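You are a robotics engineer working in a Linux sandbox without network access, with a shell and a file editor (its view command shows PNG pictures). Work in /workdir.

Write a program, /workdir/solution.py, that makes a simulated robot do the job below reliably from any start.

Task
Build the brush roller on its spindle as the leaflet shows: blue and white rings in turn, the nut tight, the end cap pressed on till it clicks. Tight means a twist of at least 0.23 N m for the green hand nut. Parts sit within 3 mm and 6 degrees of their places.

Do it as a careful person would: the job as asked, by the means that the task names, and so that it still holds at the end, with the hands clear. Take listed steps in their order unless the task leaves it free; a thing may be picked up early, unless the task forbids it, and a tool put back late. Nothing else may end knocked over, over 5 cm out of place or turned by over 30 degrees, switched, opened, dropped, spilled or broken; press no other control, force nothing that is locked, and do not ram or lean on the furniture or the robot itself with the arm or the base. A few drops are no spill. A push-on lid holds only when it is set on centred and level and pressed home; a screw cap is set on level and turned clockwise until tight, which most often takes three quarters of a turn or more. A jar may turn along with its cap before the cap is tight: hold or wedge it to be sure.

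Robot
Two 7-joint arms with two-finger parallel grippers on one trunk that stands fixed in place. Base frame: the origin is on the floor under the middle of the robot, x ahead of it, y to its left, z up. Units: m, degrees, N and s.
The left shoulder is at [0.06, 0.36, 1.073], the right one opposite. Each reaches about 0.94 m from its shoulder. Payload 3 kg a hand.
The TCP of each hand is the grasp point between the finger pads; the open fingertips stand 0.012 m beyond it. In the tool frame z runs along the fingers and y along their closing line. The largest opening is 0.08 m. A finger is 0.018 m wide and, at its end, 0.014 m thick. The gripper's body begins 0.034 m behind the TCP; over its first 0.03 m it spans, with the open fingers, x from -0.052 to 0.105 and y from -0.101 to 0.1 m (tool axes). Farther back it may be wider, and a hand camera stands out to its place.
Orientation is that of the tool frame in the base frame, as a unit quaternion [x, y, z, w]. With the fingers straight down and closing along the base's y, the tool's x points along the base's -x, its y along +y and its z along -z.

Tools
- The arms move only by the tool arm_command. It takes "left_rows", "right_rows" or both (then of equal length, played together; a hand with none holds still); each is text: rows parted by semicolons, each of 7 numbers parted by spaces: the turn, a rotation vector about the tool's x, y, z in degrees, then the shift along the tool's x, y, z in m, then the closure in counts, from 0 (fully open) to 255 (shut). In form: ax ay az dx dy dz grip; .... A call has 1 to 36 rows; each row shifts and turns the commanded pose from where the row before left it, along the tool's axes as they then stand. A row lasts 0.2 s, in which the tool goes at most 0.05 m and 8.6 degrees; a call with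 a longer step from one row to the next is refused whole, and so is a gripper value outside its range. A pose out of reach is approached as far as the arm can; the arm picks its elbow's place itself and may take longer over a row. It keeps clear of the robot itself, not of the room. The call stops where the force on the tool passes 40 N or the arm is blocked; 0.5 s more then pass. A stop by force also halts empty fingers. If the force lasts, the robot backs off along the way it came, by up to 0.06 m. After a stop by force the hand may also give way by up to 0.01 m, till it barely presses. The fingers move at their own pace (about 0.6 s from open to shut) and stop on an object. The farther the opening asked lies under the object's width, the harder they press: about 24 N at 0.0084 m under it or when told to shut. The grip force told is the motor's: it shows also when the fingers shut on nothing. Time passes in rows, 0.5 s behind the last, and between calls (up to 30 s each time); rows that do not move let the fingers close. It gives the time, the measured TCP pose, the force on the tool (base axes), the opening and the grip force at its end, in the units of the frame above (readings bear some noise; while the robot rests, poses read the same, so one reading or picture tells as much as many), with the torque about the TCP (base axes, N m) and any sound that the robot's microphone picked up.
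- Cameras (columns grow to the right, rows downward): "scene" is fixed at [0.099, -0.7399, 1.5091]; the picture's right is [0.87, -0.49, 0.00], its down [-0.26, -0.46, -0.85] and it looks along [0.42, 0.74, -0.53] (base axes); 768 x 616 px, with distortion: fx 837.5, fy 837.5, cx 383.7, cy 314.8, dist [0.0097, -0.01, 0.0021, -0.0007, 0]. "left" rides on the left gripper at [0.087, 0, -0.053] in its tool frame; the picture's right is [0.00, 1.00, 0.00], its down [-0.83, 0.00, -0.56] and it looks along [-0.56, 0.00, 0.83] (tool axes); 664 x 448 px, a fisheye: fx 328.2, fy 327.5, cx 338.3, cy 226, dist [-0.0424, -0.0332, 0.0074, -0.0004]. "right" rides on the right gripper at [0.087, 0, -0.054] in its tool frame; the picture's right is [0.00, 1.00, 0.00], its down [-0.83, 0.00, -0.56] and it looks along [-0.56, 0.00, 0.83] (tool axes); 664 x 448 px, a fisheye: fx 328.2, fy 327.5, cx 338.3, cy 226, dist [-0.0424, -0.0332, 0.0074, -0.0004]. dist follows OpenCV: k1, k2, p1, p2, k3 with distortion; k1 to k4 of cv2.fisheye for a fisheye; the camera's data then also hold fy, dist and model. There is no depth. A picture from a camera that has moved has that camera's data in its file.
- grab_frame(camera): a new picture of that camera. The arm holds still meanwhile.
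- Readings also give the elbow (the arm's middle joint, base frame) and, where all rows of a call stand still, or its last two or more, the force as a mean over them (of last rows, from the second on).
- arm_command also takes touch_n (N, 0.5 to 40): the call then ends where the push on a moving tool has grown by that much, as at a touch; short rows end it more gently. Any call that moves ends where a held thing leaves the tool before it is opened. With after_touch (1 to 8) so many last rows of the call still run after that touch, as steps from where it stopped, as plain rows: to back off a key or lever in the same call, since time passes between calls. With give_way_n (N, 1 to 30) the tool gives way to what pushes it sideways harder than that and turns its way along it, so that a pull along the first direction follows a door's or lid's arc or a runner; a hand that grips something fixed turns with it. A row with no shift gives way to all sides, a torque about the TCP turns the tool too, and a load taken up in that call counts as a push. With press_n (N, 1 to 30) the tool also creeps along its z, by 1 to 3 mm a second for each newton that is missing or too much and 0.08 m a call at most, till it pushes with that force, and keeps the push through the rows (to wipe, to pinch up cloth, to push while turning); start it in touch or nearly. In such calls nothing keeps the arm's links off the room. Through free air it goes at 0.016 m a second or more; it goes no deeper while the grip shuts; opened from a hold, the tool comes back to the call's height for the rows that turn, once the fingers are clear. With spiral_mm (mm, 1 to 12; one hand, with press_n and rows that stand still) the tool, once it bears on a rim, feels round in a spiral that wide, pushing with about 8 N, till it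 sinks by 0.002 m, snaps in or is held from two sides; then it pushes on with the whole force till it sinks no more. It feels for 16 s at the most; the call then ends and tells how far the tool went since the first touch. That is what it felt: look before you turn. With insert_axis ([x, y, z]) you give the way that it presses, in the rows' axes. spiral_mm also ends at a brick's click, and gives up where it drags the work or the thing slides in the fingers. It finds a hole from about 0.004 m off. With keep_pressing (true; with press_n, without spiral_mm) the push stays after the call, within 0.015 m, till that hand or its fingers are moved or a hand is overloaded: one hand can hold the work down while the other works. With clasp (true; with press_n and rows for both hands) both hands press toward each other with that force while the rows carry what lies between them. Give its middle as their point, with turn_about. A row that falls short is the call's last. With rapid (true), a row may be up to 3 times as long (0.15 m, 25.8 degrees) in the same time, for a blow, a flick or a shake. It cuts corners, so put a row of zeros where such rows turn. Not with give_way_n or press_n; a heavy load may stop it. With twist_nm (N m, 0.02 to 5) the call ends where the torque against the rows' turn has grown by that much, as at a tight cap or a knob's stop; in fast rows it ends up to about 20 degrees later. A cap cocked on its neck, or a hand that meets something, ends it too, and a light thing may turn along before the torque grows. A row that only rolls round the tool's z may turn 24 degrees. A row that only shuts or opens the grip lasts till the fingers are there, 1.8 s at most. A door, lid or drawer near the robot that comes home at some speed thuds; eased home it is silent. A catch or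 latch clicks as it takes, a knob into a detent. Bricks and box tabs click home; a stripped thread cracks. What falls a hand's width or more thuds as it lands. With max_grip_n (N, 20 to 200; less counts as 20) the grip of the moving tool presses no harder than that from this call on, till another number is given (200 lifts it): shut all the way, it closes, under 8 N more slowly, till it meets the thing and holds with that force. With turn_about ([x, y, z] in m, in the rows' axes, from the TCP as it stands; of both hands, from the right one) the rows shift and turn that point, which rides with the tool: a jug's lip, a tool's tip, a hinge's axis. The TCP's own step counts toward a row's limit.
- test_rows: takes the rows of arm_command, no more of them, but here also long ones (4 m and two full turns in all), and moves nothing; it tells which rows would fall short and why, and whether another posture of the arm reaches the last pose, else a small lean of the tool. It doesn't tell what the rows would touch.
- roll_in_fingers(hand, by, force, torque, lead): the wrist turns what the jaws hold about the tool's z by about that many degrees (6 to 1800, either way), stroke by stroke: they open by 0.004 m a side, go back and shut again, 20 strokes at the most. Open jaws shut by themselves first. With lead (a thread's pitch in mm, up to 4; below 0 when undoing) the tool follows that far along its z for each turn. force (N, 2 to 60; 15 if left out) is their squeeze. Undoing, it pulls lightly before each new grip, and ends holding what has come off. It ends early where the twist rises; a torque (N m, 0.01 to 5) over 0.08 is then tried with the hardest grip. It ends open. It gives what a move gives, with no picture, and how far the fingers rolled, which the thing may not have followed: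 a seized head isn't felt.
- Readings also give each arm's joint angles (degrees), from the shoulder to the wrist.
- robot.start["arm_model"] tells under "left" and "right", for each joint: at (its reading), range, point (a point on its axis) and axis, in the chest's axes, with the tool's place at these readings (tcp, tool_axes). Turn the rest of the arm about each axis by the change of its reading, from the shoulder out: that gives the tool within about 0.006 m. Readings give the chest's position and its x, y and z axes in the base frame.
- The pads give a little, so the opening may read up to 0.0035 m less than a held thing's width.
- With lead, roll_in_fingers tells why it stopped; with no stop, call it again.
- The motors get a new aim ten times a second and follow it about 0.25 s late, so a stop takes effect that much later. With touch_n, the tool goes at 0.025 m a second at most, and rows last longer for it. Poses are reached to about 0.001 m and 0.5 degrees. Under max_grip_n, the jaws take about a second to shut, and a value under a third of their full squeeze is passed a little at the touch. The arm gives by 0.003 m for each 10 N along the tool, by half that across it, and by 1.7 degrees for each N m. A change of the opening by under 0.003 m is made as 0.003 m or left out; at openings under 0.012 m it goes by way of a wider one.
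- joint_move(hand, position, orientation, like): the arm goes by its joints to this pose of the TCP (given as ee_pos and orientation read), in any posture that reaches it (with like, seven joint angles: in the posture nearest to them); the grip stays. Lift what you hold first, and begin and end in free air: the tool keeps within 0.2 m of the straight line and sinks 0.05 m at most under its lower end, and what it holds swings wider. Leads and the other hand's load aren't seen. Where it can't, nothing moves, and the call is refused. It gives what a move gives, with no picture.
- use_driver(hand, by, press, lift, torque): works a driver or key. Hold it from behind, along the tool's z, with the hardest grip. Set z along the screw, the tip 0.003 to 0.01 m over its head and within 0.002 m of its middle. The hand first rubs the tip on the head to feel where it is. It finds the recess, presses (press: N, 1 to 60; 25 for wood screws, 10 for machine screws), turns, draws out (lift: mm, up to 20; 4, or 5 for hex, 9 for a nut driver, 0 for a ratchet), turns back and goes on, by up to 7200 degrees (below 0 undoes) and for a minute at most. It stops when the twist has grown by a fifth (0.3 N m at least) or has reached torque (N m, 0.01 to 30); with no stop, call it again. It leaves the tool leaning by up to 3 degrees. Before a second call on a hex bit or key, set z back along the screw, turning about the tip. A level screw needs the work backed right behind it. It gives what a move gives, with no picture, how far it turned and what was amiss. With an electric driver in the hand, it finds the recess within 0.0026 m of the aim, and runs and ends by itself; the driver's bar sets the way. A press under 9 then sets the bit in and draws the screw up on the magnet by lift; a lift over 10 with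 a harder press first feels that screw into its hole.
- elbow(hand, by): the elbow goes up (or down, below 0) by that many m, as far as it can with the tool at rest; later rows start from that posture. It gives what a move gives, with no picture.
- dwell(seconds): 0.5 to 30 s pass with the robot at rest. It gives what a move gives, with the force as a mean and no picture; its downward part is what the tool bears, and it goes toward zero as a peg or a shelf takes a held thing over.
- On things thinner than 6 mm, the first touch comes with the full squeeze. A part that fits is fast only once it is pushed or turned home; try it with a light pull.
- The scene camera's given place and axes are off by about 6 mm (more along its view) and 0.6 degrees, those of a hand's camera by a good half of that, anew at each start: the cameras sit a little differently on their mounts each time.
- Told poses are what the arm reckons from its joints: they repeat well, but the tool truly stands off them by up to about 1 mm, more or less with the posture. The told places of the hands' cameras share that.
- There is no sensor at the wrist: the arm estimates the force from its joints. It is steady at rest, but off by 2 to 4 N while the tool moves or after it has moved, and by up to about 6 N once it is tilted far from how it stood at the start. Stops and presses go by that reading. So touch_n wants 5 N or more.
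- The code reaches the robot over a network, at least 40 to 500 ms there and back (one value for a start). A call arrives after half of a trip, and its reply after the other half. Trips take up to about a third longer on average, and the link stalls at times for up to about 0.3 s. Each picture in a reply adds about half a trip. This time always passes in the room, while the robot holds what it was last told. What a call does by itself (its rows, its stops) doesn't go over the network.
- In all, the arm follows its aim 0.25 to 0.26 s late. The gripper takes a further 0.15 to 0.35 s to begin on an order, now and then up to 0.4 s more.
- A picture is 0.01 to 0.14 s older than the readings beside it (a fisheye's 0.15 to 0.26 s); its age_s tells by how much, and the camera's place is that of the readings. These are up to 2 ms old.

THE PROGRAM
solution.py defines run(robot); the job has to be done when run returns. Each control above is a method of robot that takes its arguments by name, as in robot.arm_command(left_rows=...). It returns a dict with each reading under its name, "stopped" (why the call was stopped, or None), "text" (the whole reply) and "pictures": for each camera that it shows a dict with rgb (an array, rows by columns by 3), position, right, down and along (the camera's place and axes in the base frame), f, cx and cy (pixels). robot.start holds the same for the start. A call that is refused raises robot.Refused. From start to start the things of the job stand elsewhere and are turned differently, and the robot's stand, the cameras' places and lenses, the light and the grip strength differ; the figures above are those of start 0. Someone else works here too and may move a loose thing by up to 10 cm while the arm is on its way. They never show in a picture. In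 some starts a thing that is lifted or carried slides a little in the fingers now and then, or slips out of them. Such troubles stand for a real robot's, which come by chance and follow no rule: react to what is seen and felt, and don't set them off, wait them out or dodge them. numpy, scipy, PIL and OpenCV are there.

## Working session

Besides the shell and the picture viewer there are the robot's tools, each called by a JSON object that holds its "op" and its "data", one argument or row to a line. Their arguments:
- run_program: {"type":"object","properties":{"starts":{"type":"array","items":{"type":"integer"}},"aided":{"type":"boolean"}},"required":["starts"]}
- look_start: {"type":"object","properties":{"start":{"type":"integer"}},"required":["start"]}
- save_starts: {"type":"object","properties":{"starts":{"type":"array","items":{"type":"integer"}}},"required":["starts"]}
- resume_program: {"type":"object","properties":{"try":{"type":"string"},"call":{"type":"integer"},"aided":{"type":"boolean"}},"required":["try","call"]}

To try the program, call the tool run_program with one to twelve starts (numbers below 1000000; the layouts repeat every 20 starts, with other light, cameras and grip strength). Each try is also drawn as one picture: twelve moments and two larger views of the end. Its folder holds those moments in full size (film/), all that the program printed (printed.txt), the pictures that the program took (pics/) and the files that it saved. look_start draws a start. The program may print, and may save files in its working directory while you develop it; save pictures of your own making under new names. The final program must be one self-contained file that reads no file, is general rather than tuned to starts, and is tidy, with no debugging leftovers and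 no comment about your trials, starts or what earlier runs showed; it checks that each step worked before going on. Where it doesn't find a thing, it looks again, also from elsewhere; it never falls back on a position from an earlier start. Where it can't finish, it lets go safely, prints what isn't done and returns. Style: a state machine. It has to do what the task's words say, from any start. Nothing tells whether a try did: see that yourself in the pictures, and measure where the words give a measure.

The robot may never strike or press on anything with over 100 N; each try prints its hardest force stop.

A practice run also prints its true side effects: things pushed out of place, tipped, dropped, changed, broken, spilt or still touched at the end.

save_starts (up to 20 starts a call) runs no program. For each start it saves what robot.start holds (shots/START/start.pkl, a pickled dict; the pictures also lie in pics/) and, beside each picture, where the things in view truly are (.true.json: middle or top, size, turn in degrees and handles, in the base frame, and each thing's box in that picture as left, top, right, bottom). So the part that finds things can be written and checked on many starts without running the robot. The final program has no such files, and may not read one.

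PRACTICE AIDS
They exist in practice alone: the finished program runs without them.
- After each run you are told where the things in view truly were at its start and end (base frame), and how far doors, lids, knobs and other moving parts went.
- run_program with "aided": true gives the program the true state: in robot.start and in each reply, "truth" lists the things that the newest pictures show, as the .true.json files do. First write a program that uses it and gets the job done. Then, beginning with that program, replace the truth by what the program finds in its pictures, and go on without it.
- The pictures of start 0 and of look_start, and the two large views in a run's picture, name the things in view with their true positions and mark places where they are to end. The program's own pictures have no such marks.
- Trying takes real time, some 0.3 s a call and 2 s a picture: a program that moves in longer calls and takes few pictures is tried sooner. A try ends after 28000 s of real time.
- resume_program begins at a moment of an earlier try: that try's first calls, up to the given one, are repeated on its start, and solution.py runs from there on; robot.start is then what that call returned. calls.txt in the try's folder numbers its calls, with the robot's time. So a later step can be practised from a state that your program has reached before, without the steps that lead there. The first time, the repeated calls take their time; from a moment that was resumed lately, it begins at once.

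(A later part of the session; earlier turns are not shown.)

{"op": "run_program", "data": {
  "starts": [220,221,222,223,224,225,226,227,228,229]
}}

```text
start 220: the program ran to its end; ended at 958 s after 436 calls; force stops 0; side effects: none; picture: runs/029_start220/film.png
truly, at the start (base frame, m): yellow drive cog middle [0.801, 0.379, 0.756], turned 88.0 degrees; stiff blue brush ring middle [0.569, 0.275, 0.758], turned -74.0 degrees; orange spacer middle [0.734, 0.416, 0.756], turned -76.0 degrees; soft white brush ring middle [0.584, 0.07, 0.758], turned -168.0 degrees; orange spacer middle [0.524, 0.378, 0.746], turned -8.0 degrees; stiff blue brush ring middle [0.69, 0.26, 0.758], turned -90.0 degrees; orange spacer middle [0.807, 0.085, 0.756], turned -121.0 degrees; soft white brush ring middle [0.581, -0.098, 0.758], turned -22.0 degrees; orange spacer middle [0.784, -0.053, 0.756], turned 80.0 degrees; stiff blue brush ring middle [0.606, 0.378, 0.758], turned -23.0 degrees; black guard disc middle [0.717, -0.057, 0.754], turned 115.0 degrees; brass bush middle [0.825, 0.258, 0.756], turned -131.0 degrees; green hand nut middle [0.775, 0.01, 0.757], turned -90.0 degrees; red end cap middle [0.699, -0.136, 0.757], turned 104.0 degrees; spindle stand middle [0.69, 0.135, 0.861], turned -90.0 degrees; scrubber roller kit board middle [0.69, 0.135, 0.745], turned -90.0 degrees
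truly, at the end (base frame, m): yellow drive cog middle [0.69, 0.135, 0.792], turned 89.0 degrees; stiff blue brush ring middle [0.69, 0.135, 0.917], turned -91.0 degrees; orange spacer middle [0.69, 0.135, 0.875], turned -96.0 degrees; soft white brush ring middle [0.689, 0.135, 0.834], turned -150.0 degrees; orange spacer middle [0.69, 0.136, 0.903], turned -28.0 degrees; stiff blue brush ring middle [0.689, 0.135, 0.861], turned -91.0 degrees; orange spacer middle [0.689, 0.135, 0.82], turned -146.0 degrees; soft white brush ring middle [0.69, 0.135, 0.889], turned 150.0 degrees; orange spacer middle [0.689, 0.136, 0.847], turned 100.0 degrees; stiff blue brush ring middle [0.69, 0.136, 0.806], turned -30.0 degrees; black guard disc middle [0.69, 0.135, 0.929], turned -91.0 degrees; brass bush middle [0.69, 0.135, 0.943], turned 168.0 degrees; green hand nut middle [0.69, 0.135, 0.956], turned -109.0 degrees; red end cap middle [0.69, 0.135, 0.972], turned -99.0 degrees
Step 1: the yellow drive cog is on.
Step 2: the blue brush ring is on.
Step 3: the orange spacer is on.
Step 4: the white brush ring is on.
Step 5: the orange spacer is on.
Step 6: the blue brush ring is on.
Step 7: the orange spacer is on.
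Step 8: the white brush ring is on.
Step 9: the orange spacer is on.
Step 10: the blue brush ring is on.
Step 11: the black guard disc is on.
Step 12: the brass bush is on.
The nut took a twist of 0.49 N m.
Step 13: the green hand nut is on.
The cap clicked.
Step 14: the red end cap is on.
The brush roller is built.

start 221: the program ran to its end; ended at 820 s after 473 calls; force stops 0; side effects: none; picture: runs/029_start221/film.png
truly, at the start (base frame, m): yellow drive cog middle [0.466, 0.154, 0.746], turned -175.0 degrees; stiff blue brush ring middle [0.628, 0.368, 0.757], turned -80.0 degrees; orange spacer middle [0.697, 0.372, 0.753], turned 149.0 degrees; soft white brush ring middle [0.552, -0.09, 0.758], turned -90.0 degrees; orange spacer middle [0.467, 0.331, 0.746], turned 145.0 degrees; stiff blue brush ring middle [0.668, 0.139, 0.758], turned -174.0 degrees; orange spacer middle [0.752, -0.148, 0.756], turned -99.0 degrees; soft white brush ring middle [0.552, -0.175, 0.758], turned -90.0 degrees; orange spacer middle [0.7, -0.165, 0.756], turned -25.0 degrees; stiff blue brush ring middle [0.654, 0.259, 0.758], turned 77.0 degrees; black guard disc middle [0.599, -0.253, 0.754], turned 73.0 degrees; brass bush middle [0.527, 0.14, 0.756], turned 60.0 degrees; green hand nut middle [0.653, -0.075, 0.757], turned -80.0 degrees; red end cap middle [0.766, -0.009, 0.757], turned 104.0 degrees; spindle stand middle [0.64, 0.035, 0.861], turned -90.0 degrees; scrubber roller kit board middle [0.64, 0.035, 0.745], turned -90.0 degrees
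truly, at the end (base frame, m): yellow drive cog middle [0.64, 0.036, 0.792], turned 148.0 degrees; stiff blue brush ring middle [0.639, 0.037, 0.806], turned 27.0 degrees; orange spacer middle [0.639, 0.037, 0.82], turned 42.0 degrees; soft white brush ring middle [0.639, 0.037, 0.834], turned -92.0 degrees; orange spacer middle [0.64, 0.036, 0.847], turned 122.0 degrees; stiff blue brush ring middle [0.639, 0.037, 0.861], turned -153.0 degrees; orange spacer middle [0.639, 0.037, 0.903], turned -65.0 degrees; soft white brush ring middle [0.639, 0.037, 0.889], turned -96.0 degrees; orange spacer middle [0.639, 0.036, 0.875], turned -8.0 degrees; stiff blue brush ring middle [0.639, 0.036, 0.917], turned 27.0 degrees; black guard disc middle [0.64, 0.037, 0.929], turned 147.0 degrees; brass bush middle [0.639, 0.037, 0.943], turned 57.0 degrees; green hand nut middle [0.639, 0.037, 0.956], turned -145.0 degrees; red end cap middle [0.639, 0.037, 0.972], turned 121.0 degrees
Step 1: the yellow drive cog is on.
Step 2: the blue brush ring is on.
Step 3: the orange spacer is on.
Step 4: the white brush ring is on.
Step 5: the orange spacer is on.
Step 6: the blue brush ring is on.
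Step 7: the orange spacer is on.
Step 8: the white brush ring is on.
Step 9: the orange spacer is on.
Step 10: the blue brush ring is on.
The black guard disc slipped from the fingers.
Step 11: the black guard disc is on.
Step 12: the brass bush is on.
The nut took a twist of 0.41 N m.
Step 13: the green hand nut is on.
The cap clicked.
Step 14: the red end cap is on.
The brush roller is built.

start 222: the program ran to its end; ended at 882 s after 484 calls; force stops 0; side effects: none; picture: runs/029_start222/film.png
truly, at the start (base frame, m): yellow drive cog middle [0.516, 0.346, 0.746], turned -25.0 degrees; stiff blue brush ring middle [0.696, 0.345, 0.758], turned -139.0 degrees; orange spacer middle [0.593, 0.454, 0.756], turned -32.0 degrees; soft white brush ring middle [0.602, 0.01, 0.758], turned -90.0 degrees; orange spacer middle [0.529, 0.251, 0.746], turned -36.0 degrees; stiff blue brush ring middle [0.693, 0.246, 0.758], turned 93.0 degrees; orange spacer middle [0.664, -0.102, 0.756], turned -48.0 degrees; soft white brush ring middle [0.787, -0.085, 0.758], turned -15.0 degrees; orange spacer middle [0.779, -0.153, 0.756], turned -55.0 degrees; stiff blue brush ring middle [0.82, 0.321, 0.758], turned 77.0 degrees; black guard disc middle [0.703, 0.017, 0.754], turned -108.0 degrees; brass bush middle [0.775, 0.384, 0.756], turned -73.0 degrees; green hand nut middle [0.591, -0.051, 0.757], turned -174.0 degrees; red end cap middle [0.805, 0.049, 0.757], turned 88.0 degrees; spindle stand middle [0.69, 0.135, 0.861], turned -90.0 degrees; scrubber roller kit board middle [0.69, 0.135, 0.745], turned -90.0 degrees
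truly, at the end (base frame, m): yellow drive cog middle [0.689, 0.135, 0.792], turned -31.0 degrees; stiff blue brush ring middle [0.69, 0.135, 0.917], turned -150.0 degrees; orange spacer middle [0.689, 0.135, 0.903], turned -73.0 degrees; soft white brush ring middle [0.69, 0.136, 0.889], turned 90.0 degrees; orange spacer middle [0.69, 0.135, 0.875], turned -37.0 degrees; stiff blue brush ring middle [0.689, 0.135, 0.861], turned 149.0 degrees; orange spacer middle [0.69, 0.135, 0.847], turned 106.0 degrees; soft white brush ring middle [0.689, 0.135, 0.834], turned -150.0 degrees; orange spacer middle [0.689, 0.135, 0.82], turned 64.0 degrees; stiff blue brush ring middle [0.689, 0.136, 0.806], turned 30.0 degrees; black guard disc middle [0.69, 0.135, 0.929], turned -91.0 degrees; brass bush middle [0.689, 0.134, 0.943], turned -94.0 degrees; green hand nut middle [0.69, 0.135, 0.956], turned -73.0 degrees; red end cap middle [0.69, 0.135, 0.972], turned 68.0 degrees
Step 1: the yellow drive cog is on.
Step 2: the blue brush ring is on.
Step 3: the orange spacer is on.
Step 4: the white brush ring is on.
Step 5: the orange spacer is on.
Step 6: the blue brush ring is on.
Step 7: the orange spacer is on.
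Step 8: the white brush ring is on.
Step 9: the orange spacer is on.
Step 10: the blue brush ring is on.
Step 11: the black guard disc is on.
Step 12: the brass bush is on.
The nut took a twist of 0.40 N m.
Step 13: the green hand nut is on.
The cap clicked.
Step 14: the red end cap is on.
The brush roller is built.

start 223: the program ran to its end; ended at 1023 s after 533 calls; force stops 0; side effects: none; picture: runs/029_start223/film.png
truly, at the start (base frame, m): yellow drive cog middle [0.751, 0.167, 0.756], turned 93.0 degrees; stiff blue brush ring middle [0.619, 0.426, 0.755], turned 89.0 degrees; orange spacer middle [0.472, 0.391, 0.746], turned -74.0 degrees; soft white brush ring middle [0.577, -0.203, 0.758], turned 79.0 degrees; orange spacer middle [0.495, 0.148, 0.754], turned 3.0 degrees; stiff blue brush ring middle [0.595, 0.202, 0.758], turned -15.0 degrees; orange spacer middle [0.673, -0.206, 0.756], turned -135.0 degrees; soft white brush ring middle [0.551, -0.039, 0.758], turned 31.0 degrees; orange spacer middle [0.665, -0.043, 0.756], turned -21.0 degrees; stiff blue brush ring middle [0.47, 0.3, 0.748], turned -83.0 degrees; black guard disc middle [0.719, -0.113, 0.754], turned -19.0 degrees; brass bush middle [0.526, 0.368, 0.756], turned -115.0 degrees; green hand nut middle [0.742, 0.025, 0.757], turned -157.0 degrees; red end cap middle [0.732, -0.198, 0.757], turned -33.0 degrees; spindle stand middle [0.64, 0.085, 0.861], turned -90.0 degrees; scrubber roller kit board middle [0.64, 0.085, 0.745], turned -90.0 degrees
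truly, at the end (base frame, m): yellow drive cog middle [0.64, 0.085, 0.792], turned 89.0 degrees; stiff blue brush ring middle [0.64, 0.085, 0.806], turned 150.0 degrees; orange spacer middle [0.641, 0.085, 0.875], turned -94.0 degrees; soft white brush ring middle [0.641, 0.084, 0.889], turned 90.0 degrees; orange spacer middle [0.64, 0.085, 0.82], turned 3.0 degrees; stiff blue brush ring middle [0.64, 0.085, 0.861], turned -31.0 degrees; orange spacer middle [0.641, 0.084, 0.903], turned -90.0 degrees; soft white brush ring middle [0.64, 0.085, 0.834], turned 29.0 degrees; orange spacer middle [0.64, 0.085, 0.847], turned -42.0 degrees; stiff blue brush ring middle [0.641, 0.084, 0.917], turned -90.0 degrees; black guard disc middle [0.641, 0.085, 0.929], turned -30.0 degrees; brass bush middle [0.641, 0.085, 0.943], turned -135.0 degrees; green hand nut middle [0.64, 0.085, 0.956], turned -172.0 degrees; red end cap middle [0.64, 0.085, 0.972], turned 47.0 degrees
Step 1: the yellow drive cog is on.
Step 2: the blue brush ring is on.
Step 3: the orange spacer is on.
Step 4: the white brush ring is on.
Step 5: the orange spacer is on.
Step 6: the blue brush ring is on.
Step 7: the orange spacer is on.
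Step 8: the white brush ring is on.
Step 9: the orange spacer is on.
Step 10: the blue brush ring is on.
Step 11: the black guard disc is on.
Step 12: the brass bush is on.
The nut took a twist of 0.37 N m.
Step 13: the green hand nut is on.
The cap clicked.
Step 14: the red end cap is on.
The brush roller is built.

start 224: the program ran to its end; ended at 905 s after 483 calls; force stops 0; side effects: none; picture: runs/029_start224/film.png
truly, at the start (base frame, m): yellow drive cog middle [0.537, 0.3, 0.753], turned -157.0 degrees; stiff blue brush ring middle [0.777, 0.343, 0.758], turned 143.0 degrees; orange spacer middle [0.616, 0.453, 0.756], turned -104.0 degrees; soft white brush ring middle [0.602, -0.085, 0.758], turned 55.0 degrees; orange spacer middle [0.759, 0.421, 0.756], turned -51.0 degrees; stiff blue brush ring middle [0.694, 0.33, 0.758], turned 96.0 degrees; orange spacer middle [0.602, -0.155, 0.756], turned -90.0 degrees; soft white brush ring middle [0.754, -0.117, 0.758], turned -101.0 degrees; orange spacer middle [0.67, -0.155, 0.756], turned -90.0 degrees; stiff blue brush ring middle [0.538, 0.392, 0.755], turned -18.0 degrees; black guard disc middle [0.694, -0.017, 0.754], turned 26.0 degrees; brass bush middle [0.822, 0.235, 0.756], turned 25.0 degrees; green hand nut middle [0.769, -0.022, 0.757], turned 2.0 degrees; red end cap middle [0.677, -0.105, 0.757], turned -161.0 degrees; orange towel middle [0.892, -0.319, 0.763], its own corners [[0.868, -0.363, 0.743], [1.001, -0.434, 0.751], [1.005, -0.369, 0.765], [0.755, -0.308, 0.743]], 26% lying open; spindle stand middle [0.69, 0.135, 0.861], turned -90.0 degrees
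truly, at the end (base frame, m): yellow drive cog middle [0.69, 0.135, 0.792], turned -150.0 degrees; stiff blue brush ring middle [0.689, 0.135, 0.861], turned 150.0 degrees; orange spacer middle [0.69, 0.135, 0.903], turned -124.0 degrees; soft white brush ring middle [0.689, 0.135, 0.889], turned -151.0 degrees; orange spacer middle [0.69, 0.135, 0.875], turned -72.0 degrees; stiff blue brush ring middle [0.69, 0.135, 0.917], turned 89.0 degrees; orange spacer middle [0.689, 0.135, 0.82], turned 30.0 degrees; soft white brush ring middle [0.69, 0.135, 0.834], turned 89.0 degrees; orange spacer middle [0.689, 0.135, 0.847], turned 49.0 degrees; stiff blue brush ring middle [0.69, 0.135, 0.806], turned -31.0 degrees; black guard disc middle [0.69, 0.135, 0.929], turned -151.0 degrees; brass bush middle [0.69, 0.136, 0.943], turned -36.0 degrees; green hand nut middle [0.69, 0.135, 0.956], turned 42.0 degrees; red end cap middle [0.69, 0.135, 0.972], turned -1.0 degrees
Step 1: the yellow drive cog is on.
Step 2: the blue brush ring is on.
Step 3: the orange spacer is on.
Step 4: the white brush ring is on.
Step 5: the orange spacer is on.
Step 6: the blue brush ring is on.
Step 7: the orange spacer is on.
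Step 8: the white brush ring is on.
Step 9: the orange spacer is on.
Step 10: the blue brush ring is on.
Step 11: the black guard disc is on.
Step 12: the brass bush is on.
The nut took a twist of 0.36 N m.
Step 13: the green hand nut is on.
The cap clicked.
Step 14: the red end cap is on.
The brush roller is built.

start 225: the program ran to its end; ended at 849 s after 447 calls; force stops 0; side effects: none; picture: runs/029_start225/film.png
truly, at the start (base frame, m): yellow drive cog middle [0.763, 0.174, 0.756], turned -27.0 degrees; stiff blue brush ring middle [0.47, 0.152, 0.748], turned -119.0 degrees; orange spacer middle [0.745, 0.32, 0.756], turned -81.0 degrees; soft white brush ring middle [0.552, -0.04, 0.758], turned -90.0 degrees; orange spacer middle [0.66, 0.195, 0.756], turned 60.0 degrees; stiff blue brush ring middle [0.558, 0.203, 0.758], turned -104.0 degrees; orange spacer middle [0.538, -0.197, 0.756], turned -32.0 degrees; soft white brush ring middle [0.552, -0.125, 0.758], turned -90.0 degrees; orange spacer middle [0.772, -0.078, 0.756], turned -88.0 degrees; stiff blue brush ring middle [0.669, 0.304, 0.758], turned -117.0 degrees; black guard disc middle [0.65, -0.12, 0.754], turned -178.0 degrees; brass bush middle [0.753, 0.262, 0.756], turned -123.0 degrees; green hand nut middle [0.74, -0.003, 0.757], turned -75.0 degrees; red end cap middle [0.544, 0.073, 0.757], turned 179.0 degrees; spindle stand middle [0.64, 0.085, 0.861], turned -90.0 degrees; scrubber roller kit board middle [0.64, 0.085, 0.745], turned -90.0 degrees
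truly, at the end (base frame, m): yellow drive cog middle [0.64, 0.085, 0.792], turned -31.0 degrees; stiff blue brush ring middle [0.64, 0.085, 0.806], turned -151.0 degrees; orange spacer middle [0.641, 0.084, 0.847], turned -80.0 degrees; soft white brush ring middle [0.64, 0.085, 0.834], turned -91.0 degrees; orange spacer middle [0.64, 0.085, 0.82], turned 79.0 degrees; stiff blue brush ring middle [0.64, 0.085, 0.861], turned -92.0 degrees; orange spacer middle [0.64, 0.085, 0.875], turned -32.0 degrees; soft white brush ring middle [0.64, 0.085, 0.889], turned -90.0 degrees; orange spacer middle [0.64, 0.085, 0.903], turned -69.0 degrees; stiff blue brush ring middle [0.64, 0.085, 0.917], turned -151.0 degrees; black guard disc middle [0.64, 0.085, 0.929], turned -149.0 degrees; brass bush middle [0.64, 0.085, 0.943], turned -143.0 degrees; green hand nut middle [0.64, 0.085, 0.956], turned -85.0 degrees; red end cap middle [0.64, 0.085, 0.972], turned 179.0 degrees
Step 1: the yellow drive cog is on.
Step 2: the blue brush ring is on.
Step 3: the orange spacer is on.
Step 4: the white brush ring is on.
Step 5: the orange spacer is on.
Step 6: the blue brush ring is on.
Step 7: the orange spacer is on.
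Step 8: the white brush ring is on.
Step 9: the orange spacer is on.
Step 10: the blue brush ring is on.
Step 11: the black guard disc is on.
Step 12: the brass bush is on.
The nut took a twist of 0.42 N m.
Step 13: the green hand nut is on.
The cap clicked.
Step 14: the red end cap is on.
The brush roller is built.

start 226: the program ran to its end; ended at 1052 s after 489 calls; force stops 0; side effects: none; picture: runs/029_start226/film.png
truly, at the start (base frame, m): yellow drive cog middle [0.66, 0.271, 0.756], turned -79.0 degrees; stiff blue brush ring middle [0.546, 0.219, 0.758], turned 14.0 degrees; orange spacer middle [0.474, 0.103, 0.746], turned -113.0 degrees; soft white brush ring middle [0.747, -0.016, 0.758], turned -12.0 degrees; orange spacer middle [0.774, 0.063, 0.756], turned -94.0 degrees; stiff blue brush ring middle [0.736, 0.236, 0.758], turned 171.0 degrees; orange spacer middle [0.552, -0.305, 0.756], turned -90.0 degrees; soft white brush ring middle [0.546, -0.185, 0.758], turned -81.0 degrees; orange spacer middle [0.664, -0.115, 0.756], turned 55.0 degrees; stiff blue brush ring middle [0.563, 0.107, 0.758], turned 142.0 degrees; black guard disc middle [0.746, -0.193, 0.754], turned 130.0 degrees; brass bush middle [0.711, 0.146, 0.756], turned -147.0 degrees; green hand nut middle [0.662, -0.204, 0.757], turned -114.0 degrees; red end cap middle [0.57, -0.112, 0.757], turned -101.0 degrees; spindle stand middle [0.64, -0.015, 0.861], turned -90.0 degrees; teal work t-shirt middle [0.861, 0.444, 0.786], its own corners (two of the hem, then the upper outer ends) [[0.904, 0.543, 0.742], [0.885, 0.511, 0.741], [0.821, 0.541, 0.77], [0.835, 0.54, 0.744]], the middle of its top edge [0.839, 0.385, 0.819], 12% lying open
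truly, at the end (base frame, m): yellow drive cog middle [0.64, -0.015, 0.792], turned -91.0 degrees; stiff blue brush ring middle [0.64, -0.015, 0.806], turned 28.0 degrees; orange spacer middle [0.64, -0.015, 0.875], turned -131.0 degrees; soft white brush ring middle [0.64, -0.015, 0.834], turned -31.0 degrees; orange spacer middle [0.64, -0.015, 0.82], turned -113.0 degrees; stiff blue brush ring middle [0.64, -0.016, 0.917], turned 149.0 degrees; orange spacer middle [0.64, -0.016, 0.903], turned -71.0 degrees; soft white brush ring middle [0.64, -0.015, 0.889], turned -92.0 degrees; orange spacer middle [0.641, -0.016, 0.847], turned 14.0 degrees; stiff blue brush ring middle [0.64, -0.015, 0.861], turned 148.0 degrees; black guard disc middle [0.64, -0.015, 0.929], turned 149.0 degrees; brass bush middle [0.641, -0.015, 0.943], turned -169.0 degrees; green hand nut middle [0.64, -0.015, 0.956], turned -132.0 degrees; red end cap middle [0.64, -0.015, 0.972], turned -102.0 degrees
Step 1: the yellow drive cog is on.
Step 2: the blue brush ring is on.
The orange spacer slipped from the fingers.
The orange spacer slipped from the fingers.
Step 3: the orange spacer is on.
Step 4: the white brush ring is on.
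Step 5: the orange spacer is on.
Step 6: the blue brush ring is on.
Step 7: the orange spacer is on.
Step 8: the white brush ring is on.
Step 9: the orange spacer is on.
Step 10: the blue brush ring is on.
Step 11: the black guard disc is on.
Step 12: the brass bush is on.
The nut took a twist of 0.47 N m.
Step 13: the green hand nut is on.
The cap clicked.
Step 14: the red end cap is on.
The brush roller is built.

start 227: the program ran to its end; ended at 825 s after 445 calls; force stops 0; side effects: none; picture: runs/029_start227/film.png
truly, at the start (base frame, m): yellow drive cog middle [0.774, 0.15, 0.756], turned 102.0 degrees; stiff blue brush ring middle [0.631, 0.145, 0.758], turned 10.0 degrees; orange spacer middle [0.671, 0.356, 0.756], turned -85.0 degrees; soft white brush ring middle [0.751, -0.197, 0.758], turned 21.0 degrees; orange spacer middle [0.729, 0.301, 0.756], turned 24.0 degrees; stiff blue brush ring middle [0.525, 0.34, 0.758], turned -150.0 degrees; orange spacer middle [0.549, -0.199, 0.756], turned 141.0 degrees; soft white brush ring middle [0.541, -0.105, 0.758], turned 71.0 degrees; orange spacer middle [0.654, -0.217, 0.756], turned 123.0 degrees; stiff blue brush ring middle [0.671, 0.231, 0.758], turned -95.0 degrees; black guard disc middle [0.64, -0.09, 0.754], turned -90.0 degrees; brass bush middle [0.471, 0.139, 0.746], turned 12.0 degrees; green hand nut middle [0.711, -0.122, 0.757], turned -24.0 degrees; red end cap middle [0.731, 0.027, 0.757], turned -81.0 degrees; spindle stand middle [0.64, 0.035, 0.861], turned -90.0 degrees; scrubber roller kit board middle [0.64, 0.035, 0.745], turned -90.0 degrees
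truly, at the end (base frame, m): yellow drive cog middle [0.641, 0.035, 0.792], turned 91.0 degrees; stiff blue brush ring middle [0.64, 0.036, 0.806], turned 30.0 degrees; orange spacer middle [0.64, 0.036, 0.903], turned -106.0 degrees; soft white brush ring middle [0.641, 0.035, 0.834], turned 30.0 degrees; orange spacer middle [0.64, 0.035, 0.82], turned 2.0 degrees; stiff blue brush ring middle [0.64, 0.035, 0.861], turned -150.0 degrees; orange spacer middle [0.64, 0.036, 0.875], turned 161.0 degrees; soft white brush ring middle [0.64, 0.035, 0.889], turned 90.0 degrees; orange spacer middle [0.64, 0.036, 0.847], turned 142.0 degrees; stiff blue brush ring middle [0.64, 0.035, 0.917], turned -90.0 degrees; black guard disc middle [0.64, 0.035, 0.929], turned -91.0 degrees; brass bush middle [0.64, 0.035, 0.943], turned 13.0 degrees; green hand nut middle [0.64, 0.035, 0.956], turned -37.0 degrees; red end cap middle [0.64, 0.035, 0.972], turned 99.0 degrees
Step 1: the yellow drive cog is on.
Step 2: the blue brush ring is on.
Step 3: the orange spacer is on.
Step 4: the white brush ring is on.
Step 5: the orange spacer is on.
Step 6: the blue brush ring is on.
Step 7: the orange spacer is on.
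Step 8: the white brush ring is on.
Step 9: the orange spacer is on.
Step 10: the blue brush ring is on.
Step 11: the black guard disc is on.
Step 12: the brass bush is on.
The nut took a twist of 0.41 N m.
Step 13: the green hand nut is on.
The cap clicked.
Step 14: the red end cap is on.
The brush roller is built.

start 228: the program ran to its end; ended at 802 s after 482 calls; force stops 0; side effects: none; picture: runs/029_start228/film.png
truly, at the start (base frame, m): yellow drive cog middle [0.604, 0.153, 0.756], turned 29.0 degrees; stiff blue brush ring middle [0.468, 0.103, 0.748], turned 92.0 degrees; orange spacer middle [0.576, 0.351, 0.756], turned -99.0 degrees; soft white brush ring middle [0.552, -0.09, 0.758], turned -90.0 degrees; orange spacer middle [0.709, 0.218, 0.756], turned -156.0 degrees; stiff blue brush ring middle [0.466, 0.239, 0.748], turned -121.0 degrees; orange spacer middle [0.758, -0.032, 0.756], turned -170.0 degrees; soft white brush ring middle [0.556, -0.227, 0.758], turned -103.0 degrees; orange spacer middle [0.65, -0.238, 0.756], turned -63.0 degrees; stiff blue brush ring middle [0.593, 0.239, 0.758], turned -124.0 degrees; black guard disc middle [0.64, -0.09, 0.754], turned -90.0 degrees; brass bush middle [0.776, 0.238, 0.756], turned 43.0 degrees; green hand nut middle [0.768, -0.101, 0.757], turned 150.0 degrees; red end cap middle [0.649, -0.151, 0.757], turned -100.0 degrees; spindle stand middle [0.64, 0.035, 0.861], turned -90.0 degrees; scrubber roller kit board middle [0.64, 0.035, 0.745], turned -90.0 degrees
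truly, at the end (base frame, m): yellow drive cog middle [0.641, 0.035, 0.792], turned 30.0 degrees; stiff blue brush ring middle [0.64, 0.034, 0.806], turned 89.0 degrees; orange spacer middle [0.641, 0.035, 0.903], turned -118.0 degrees; soft white brush ring middle [0.641, 0.035, 0.889], turned -90.0 degrees; orange spacer middle [0.64, 0.035, 0.847], turned -175.0 degrees; stiff blue brush ring middle [0.641, 0.035, 0.861], turned -149.0 degrees; orange spacer middle [0.64, 0.034, 0.82], turned -169.0 degrees; soft white brush ring middle [0.64, 0.035, 0.834], turned -89.0 degrees; orange spacer middle [0.64, 0.035, 0.875], turned -43.0 degrees; stiff blue brush ring middle [0.641, 0.035, 0.917], turned -150.0 degrees; black guard disc middle [0.641, 0.034, 0.929], turned -90.0 degrees; brass bush middle [0.641, 0.035, 0.943], turned 23.0 degrees; green hand nut middle [0.64, 0.035, 0.956], turned 139.0 degrees; red end cap middle [0.64, 0.035, 0.973], turned -79.0 degrees
Step 1: the yellow drive cog is on.
Step 2: the blue brush ring is on.
Step 3: the orange spacer is on.
Step 4: the white brush ring is on.
Step 5: the orange spacer is on.
Step 6: the blue brush ring is on.
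Step 7: the orange spacer is on.
Step 8: the white brush ring is on.
Step 9: the orange spacer is on.
Step 10: the blue brush ring is on.
Step 11: the black guard disc is on.
Step 12: the brass bush is on.
The nut took a twist of 0.33 N m.
Step 13: the green hand nut is on.
The cap clicked.
Step 14: the red end cap is on.
The brush roller is built.

start 229: the program ran to its end; ended at 761 s after 442 calls; force stops 0; side effects: none; picture: runs/029_start229/film.png
truly, at the start (base frame, m): yellow drive cog middle [0.678, 0.287, 0.756], turned 103.0 degrees; stiff blue brush ring middle [0.468, 0.196, 0.748], turned -121.0 degrees; orange spacer middle [0.611, 0.138, 0.756], turned -18.0 degrees; soft white brush ring middle [0.535, -0.053, 0.758], turned -84.0 degrees; orange spacer middle [0.59, 0.194, 0.756], turned 151.0 degrees; stiff blue brush ring middle [0.475, 0.299, 0.753], turned -46.0 degrees; orange spacer middle [0.545, -0.215, 0.756], turned 84.0 degrees; soft white brush ring middle [0.612, -0.18, 0.758], turned 127.0 degrees; orange spacer middle [0.729, -0.203, 0.756], turned -4.0 degrees; stiff blue brush ring middle [0.763, 0.228, 0.758], turned -23.0 degrees; black guard disc middle [0.64, -0.09, 0.754], turned -90.0 degrees; brass bush middle [0.694, 0.19, 0.756], turned 6.0 degrees; green hand nut middle [0.753, -0.087, 0.757], turned -176.0 degrees; red end cap middle [0.79, -0.131, 0.747], turned 66.0 degrees; spindle stand middle [0.64, 0.035, 0.861], turned -90.0 degrees; scrubber roller kit board middle [0.64, 0.035, 0.745], turned -90.0 degrees
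truly, at the end (base frame, m): yellow drive cog middle [0.64, 0.035, 0.792], turned 89.0 degrees; stiff blue brush ring middle [0.64, 0.035, 0.861], turned -151.0 degrees; orange spacer middle [0.639, 0.035, 0.82], turned -19.0 degrees; soft white brush ring middle [0.64, 0.034, 0.834], turned -91.0 degrees; orange spacer middle [0.64, 0.035, 0.903], turned 151.0 degrees; stiff blue brush ring middle [0.64, 0.035, 0.806], turned -91.0 degrees; orange spacer middle [0.64, 0.034, 0.875], turned 104.0 degrees; soft white brush ring middle [0.64, 0.034, 0.889], turned 149.0 degrees; orange spacer middle [0.641, 0.035, 0.847], turned -5.0 degrees; stiff blue brush ring middle [0.64, 0.035, 0.917], turned -31.0 degrees; black guard disc middle [0.64, 0.035, 0.929], turned -89.0 degrees; brass bush middle [0.64, 0.035, 0.943], turned -15.0 degrees; green hand nut middle [0.64, 0.035, 0.956], turned -173.0 degrees; red end cap middle [0.64, 0.035, 0.972], turned 106.0 degrees
Step 1: the yellow drive cog is on.
Step 2: the blue brush ring is on.
Step 3: the orange spacer is on.
Step 4: the white brush ring is on.
Step 5: the orange spacer is on.
Step 6: the blue brush ring is on.
Step 7: the orange spacer is on.
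Step 8: the white brush ring is on.
Step 9: the orange spacer is on.
Step 10: the blue brush ring is on.
Step 11: the black guard disc is on.
Step 12: the brass bush is on.
The nut took a twist of 0.45 N m.
Step 13: the green hand nut is on.
The cap clicked.
Step 14: the red end cap is on.
The brush roller is built.
```

```bash
cd /workdir && cmp solution.py dev/final_026.py && cmp solution.py runs/029_start229/solution.py && echo "final file = the one that ran"; grep -h "twist of" runs/02[69]_*/printed.txt | awk '{print $7}' | sort -n | sed -n '1p;$p'; grep -c slipped runs/02[69]_*/printed.txt | grep -v ":0"; grep -l "cap clicked" runs/02[69]_*/printed.txt | wc -l
```

```text
final file = the one that ran
0.33
0.49
runs/026_start210/printed.txt:1
runs/029_start221/printed.txt:1
runs/029_start226/printed.txt:2
20
```

View /workdir/runs/029_start226/film.png

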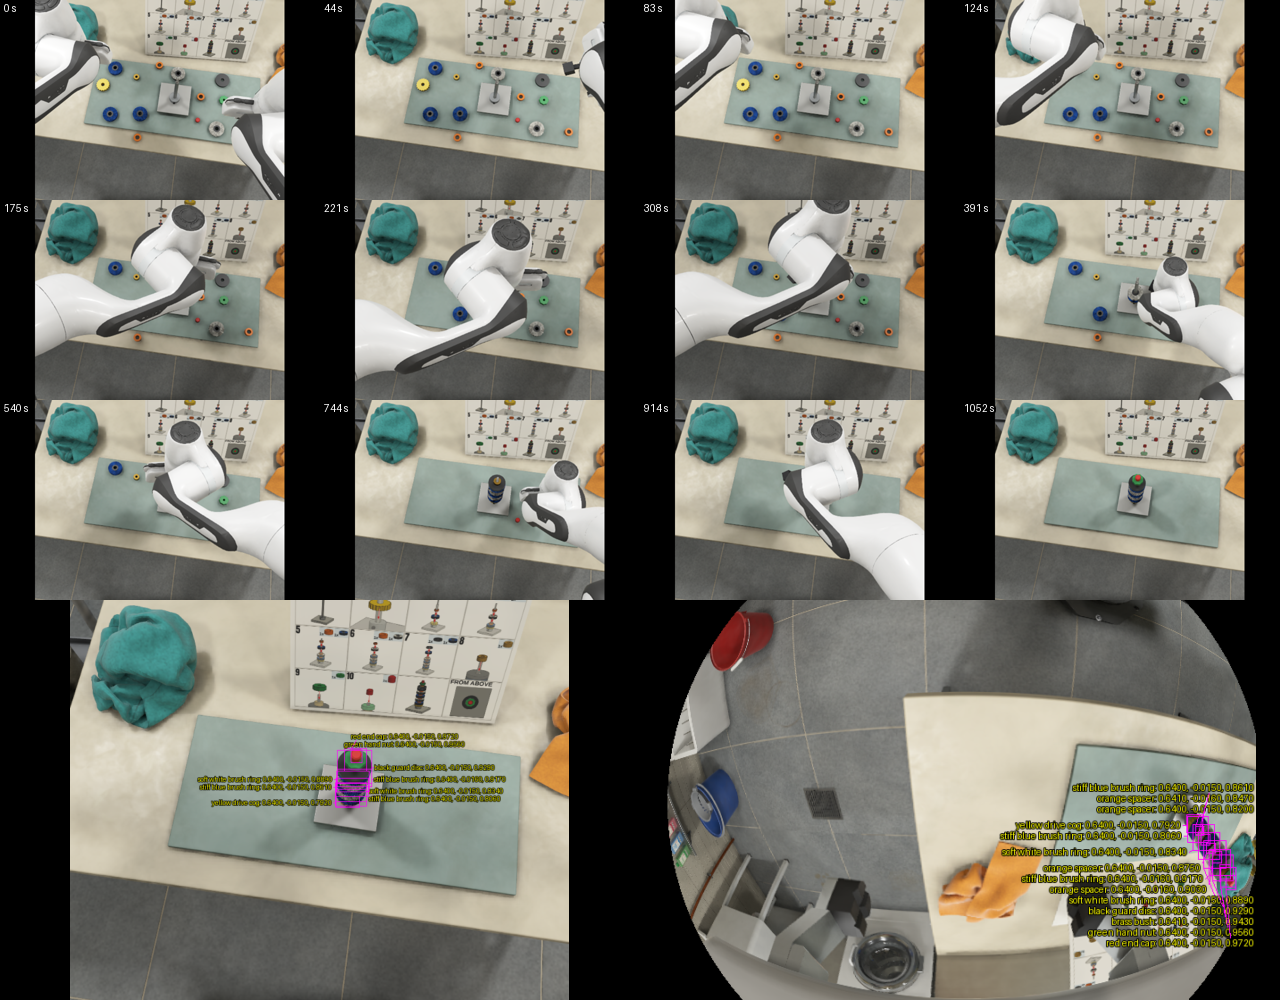

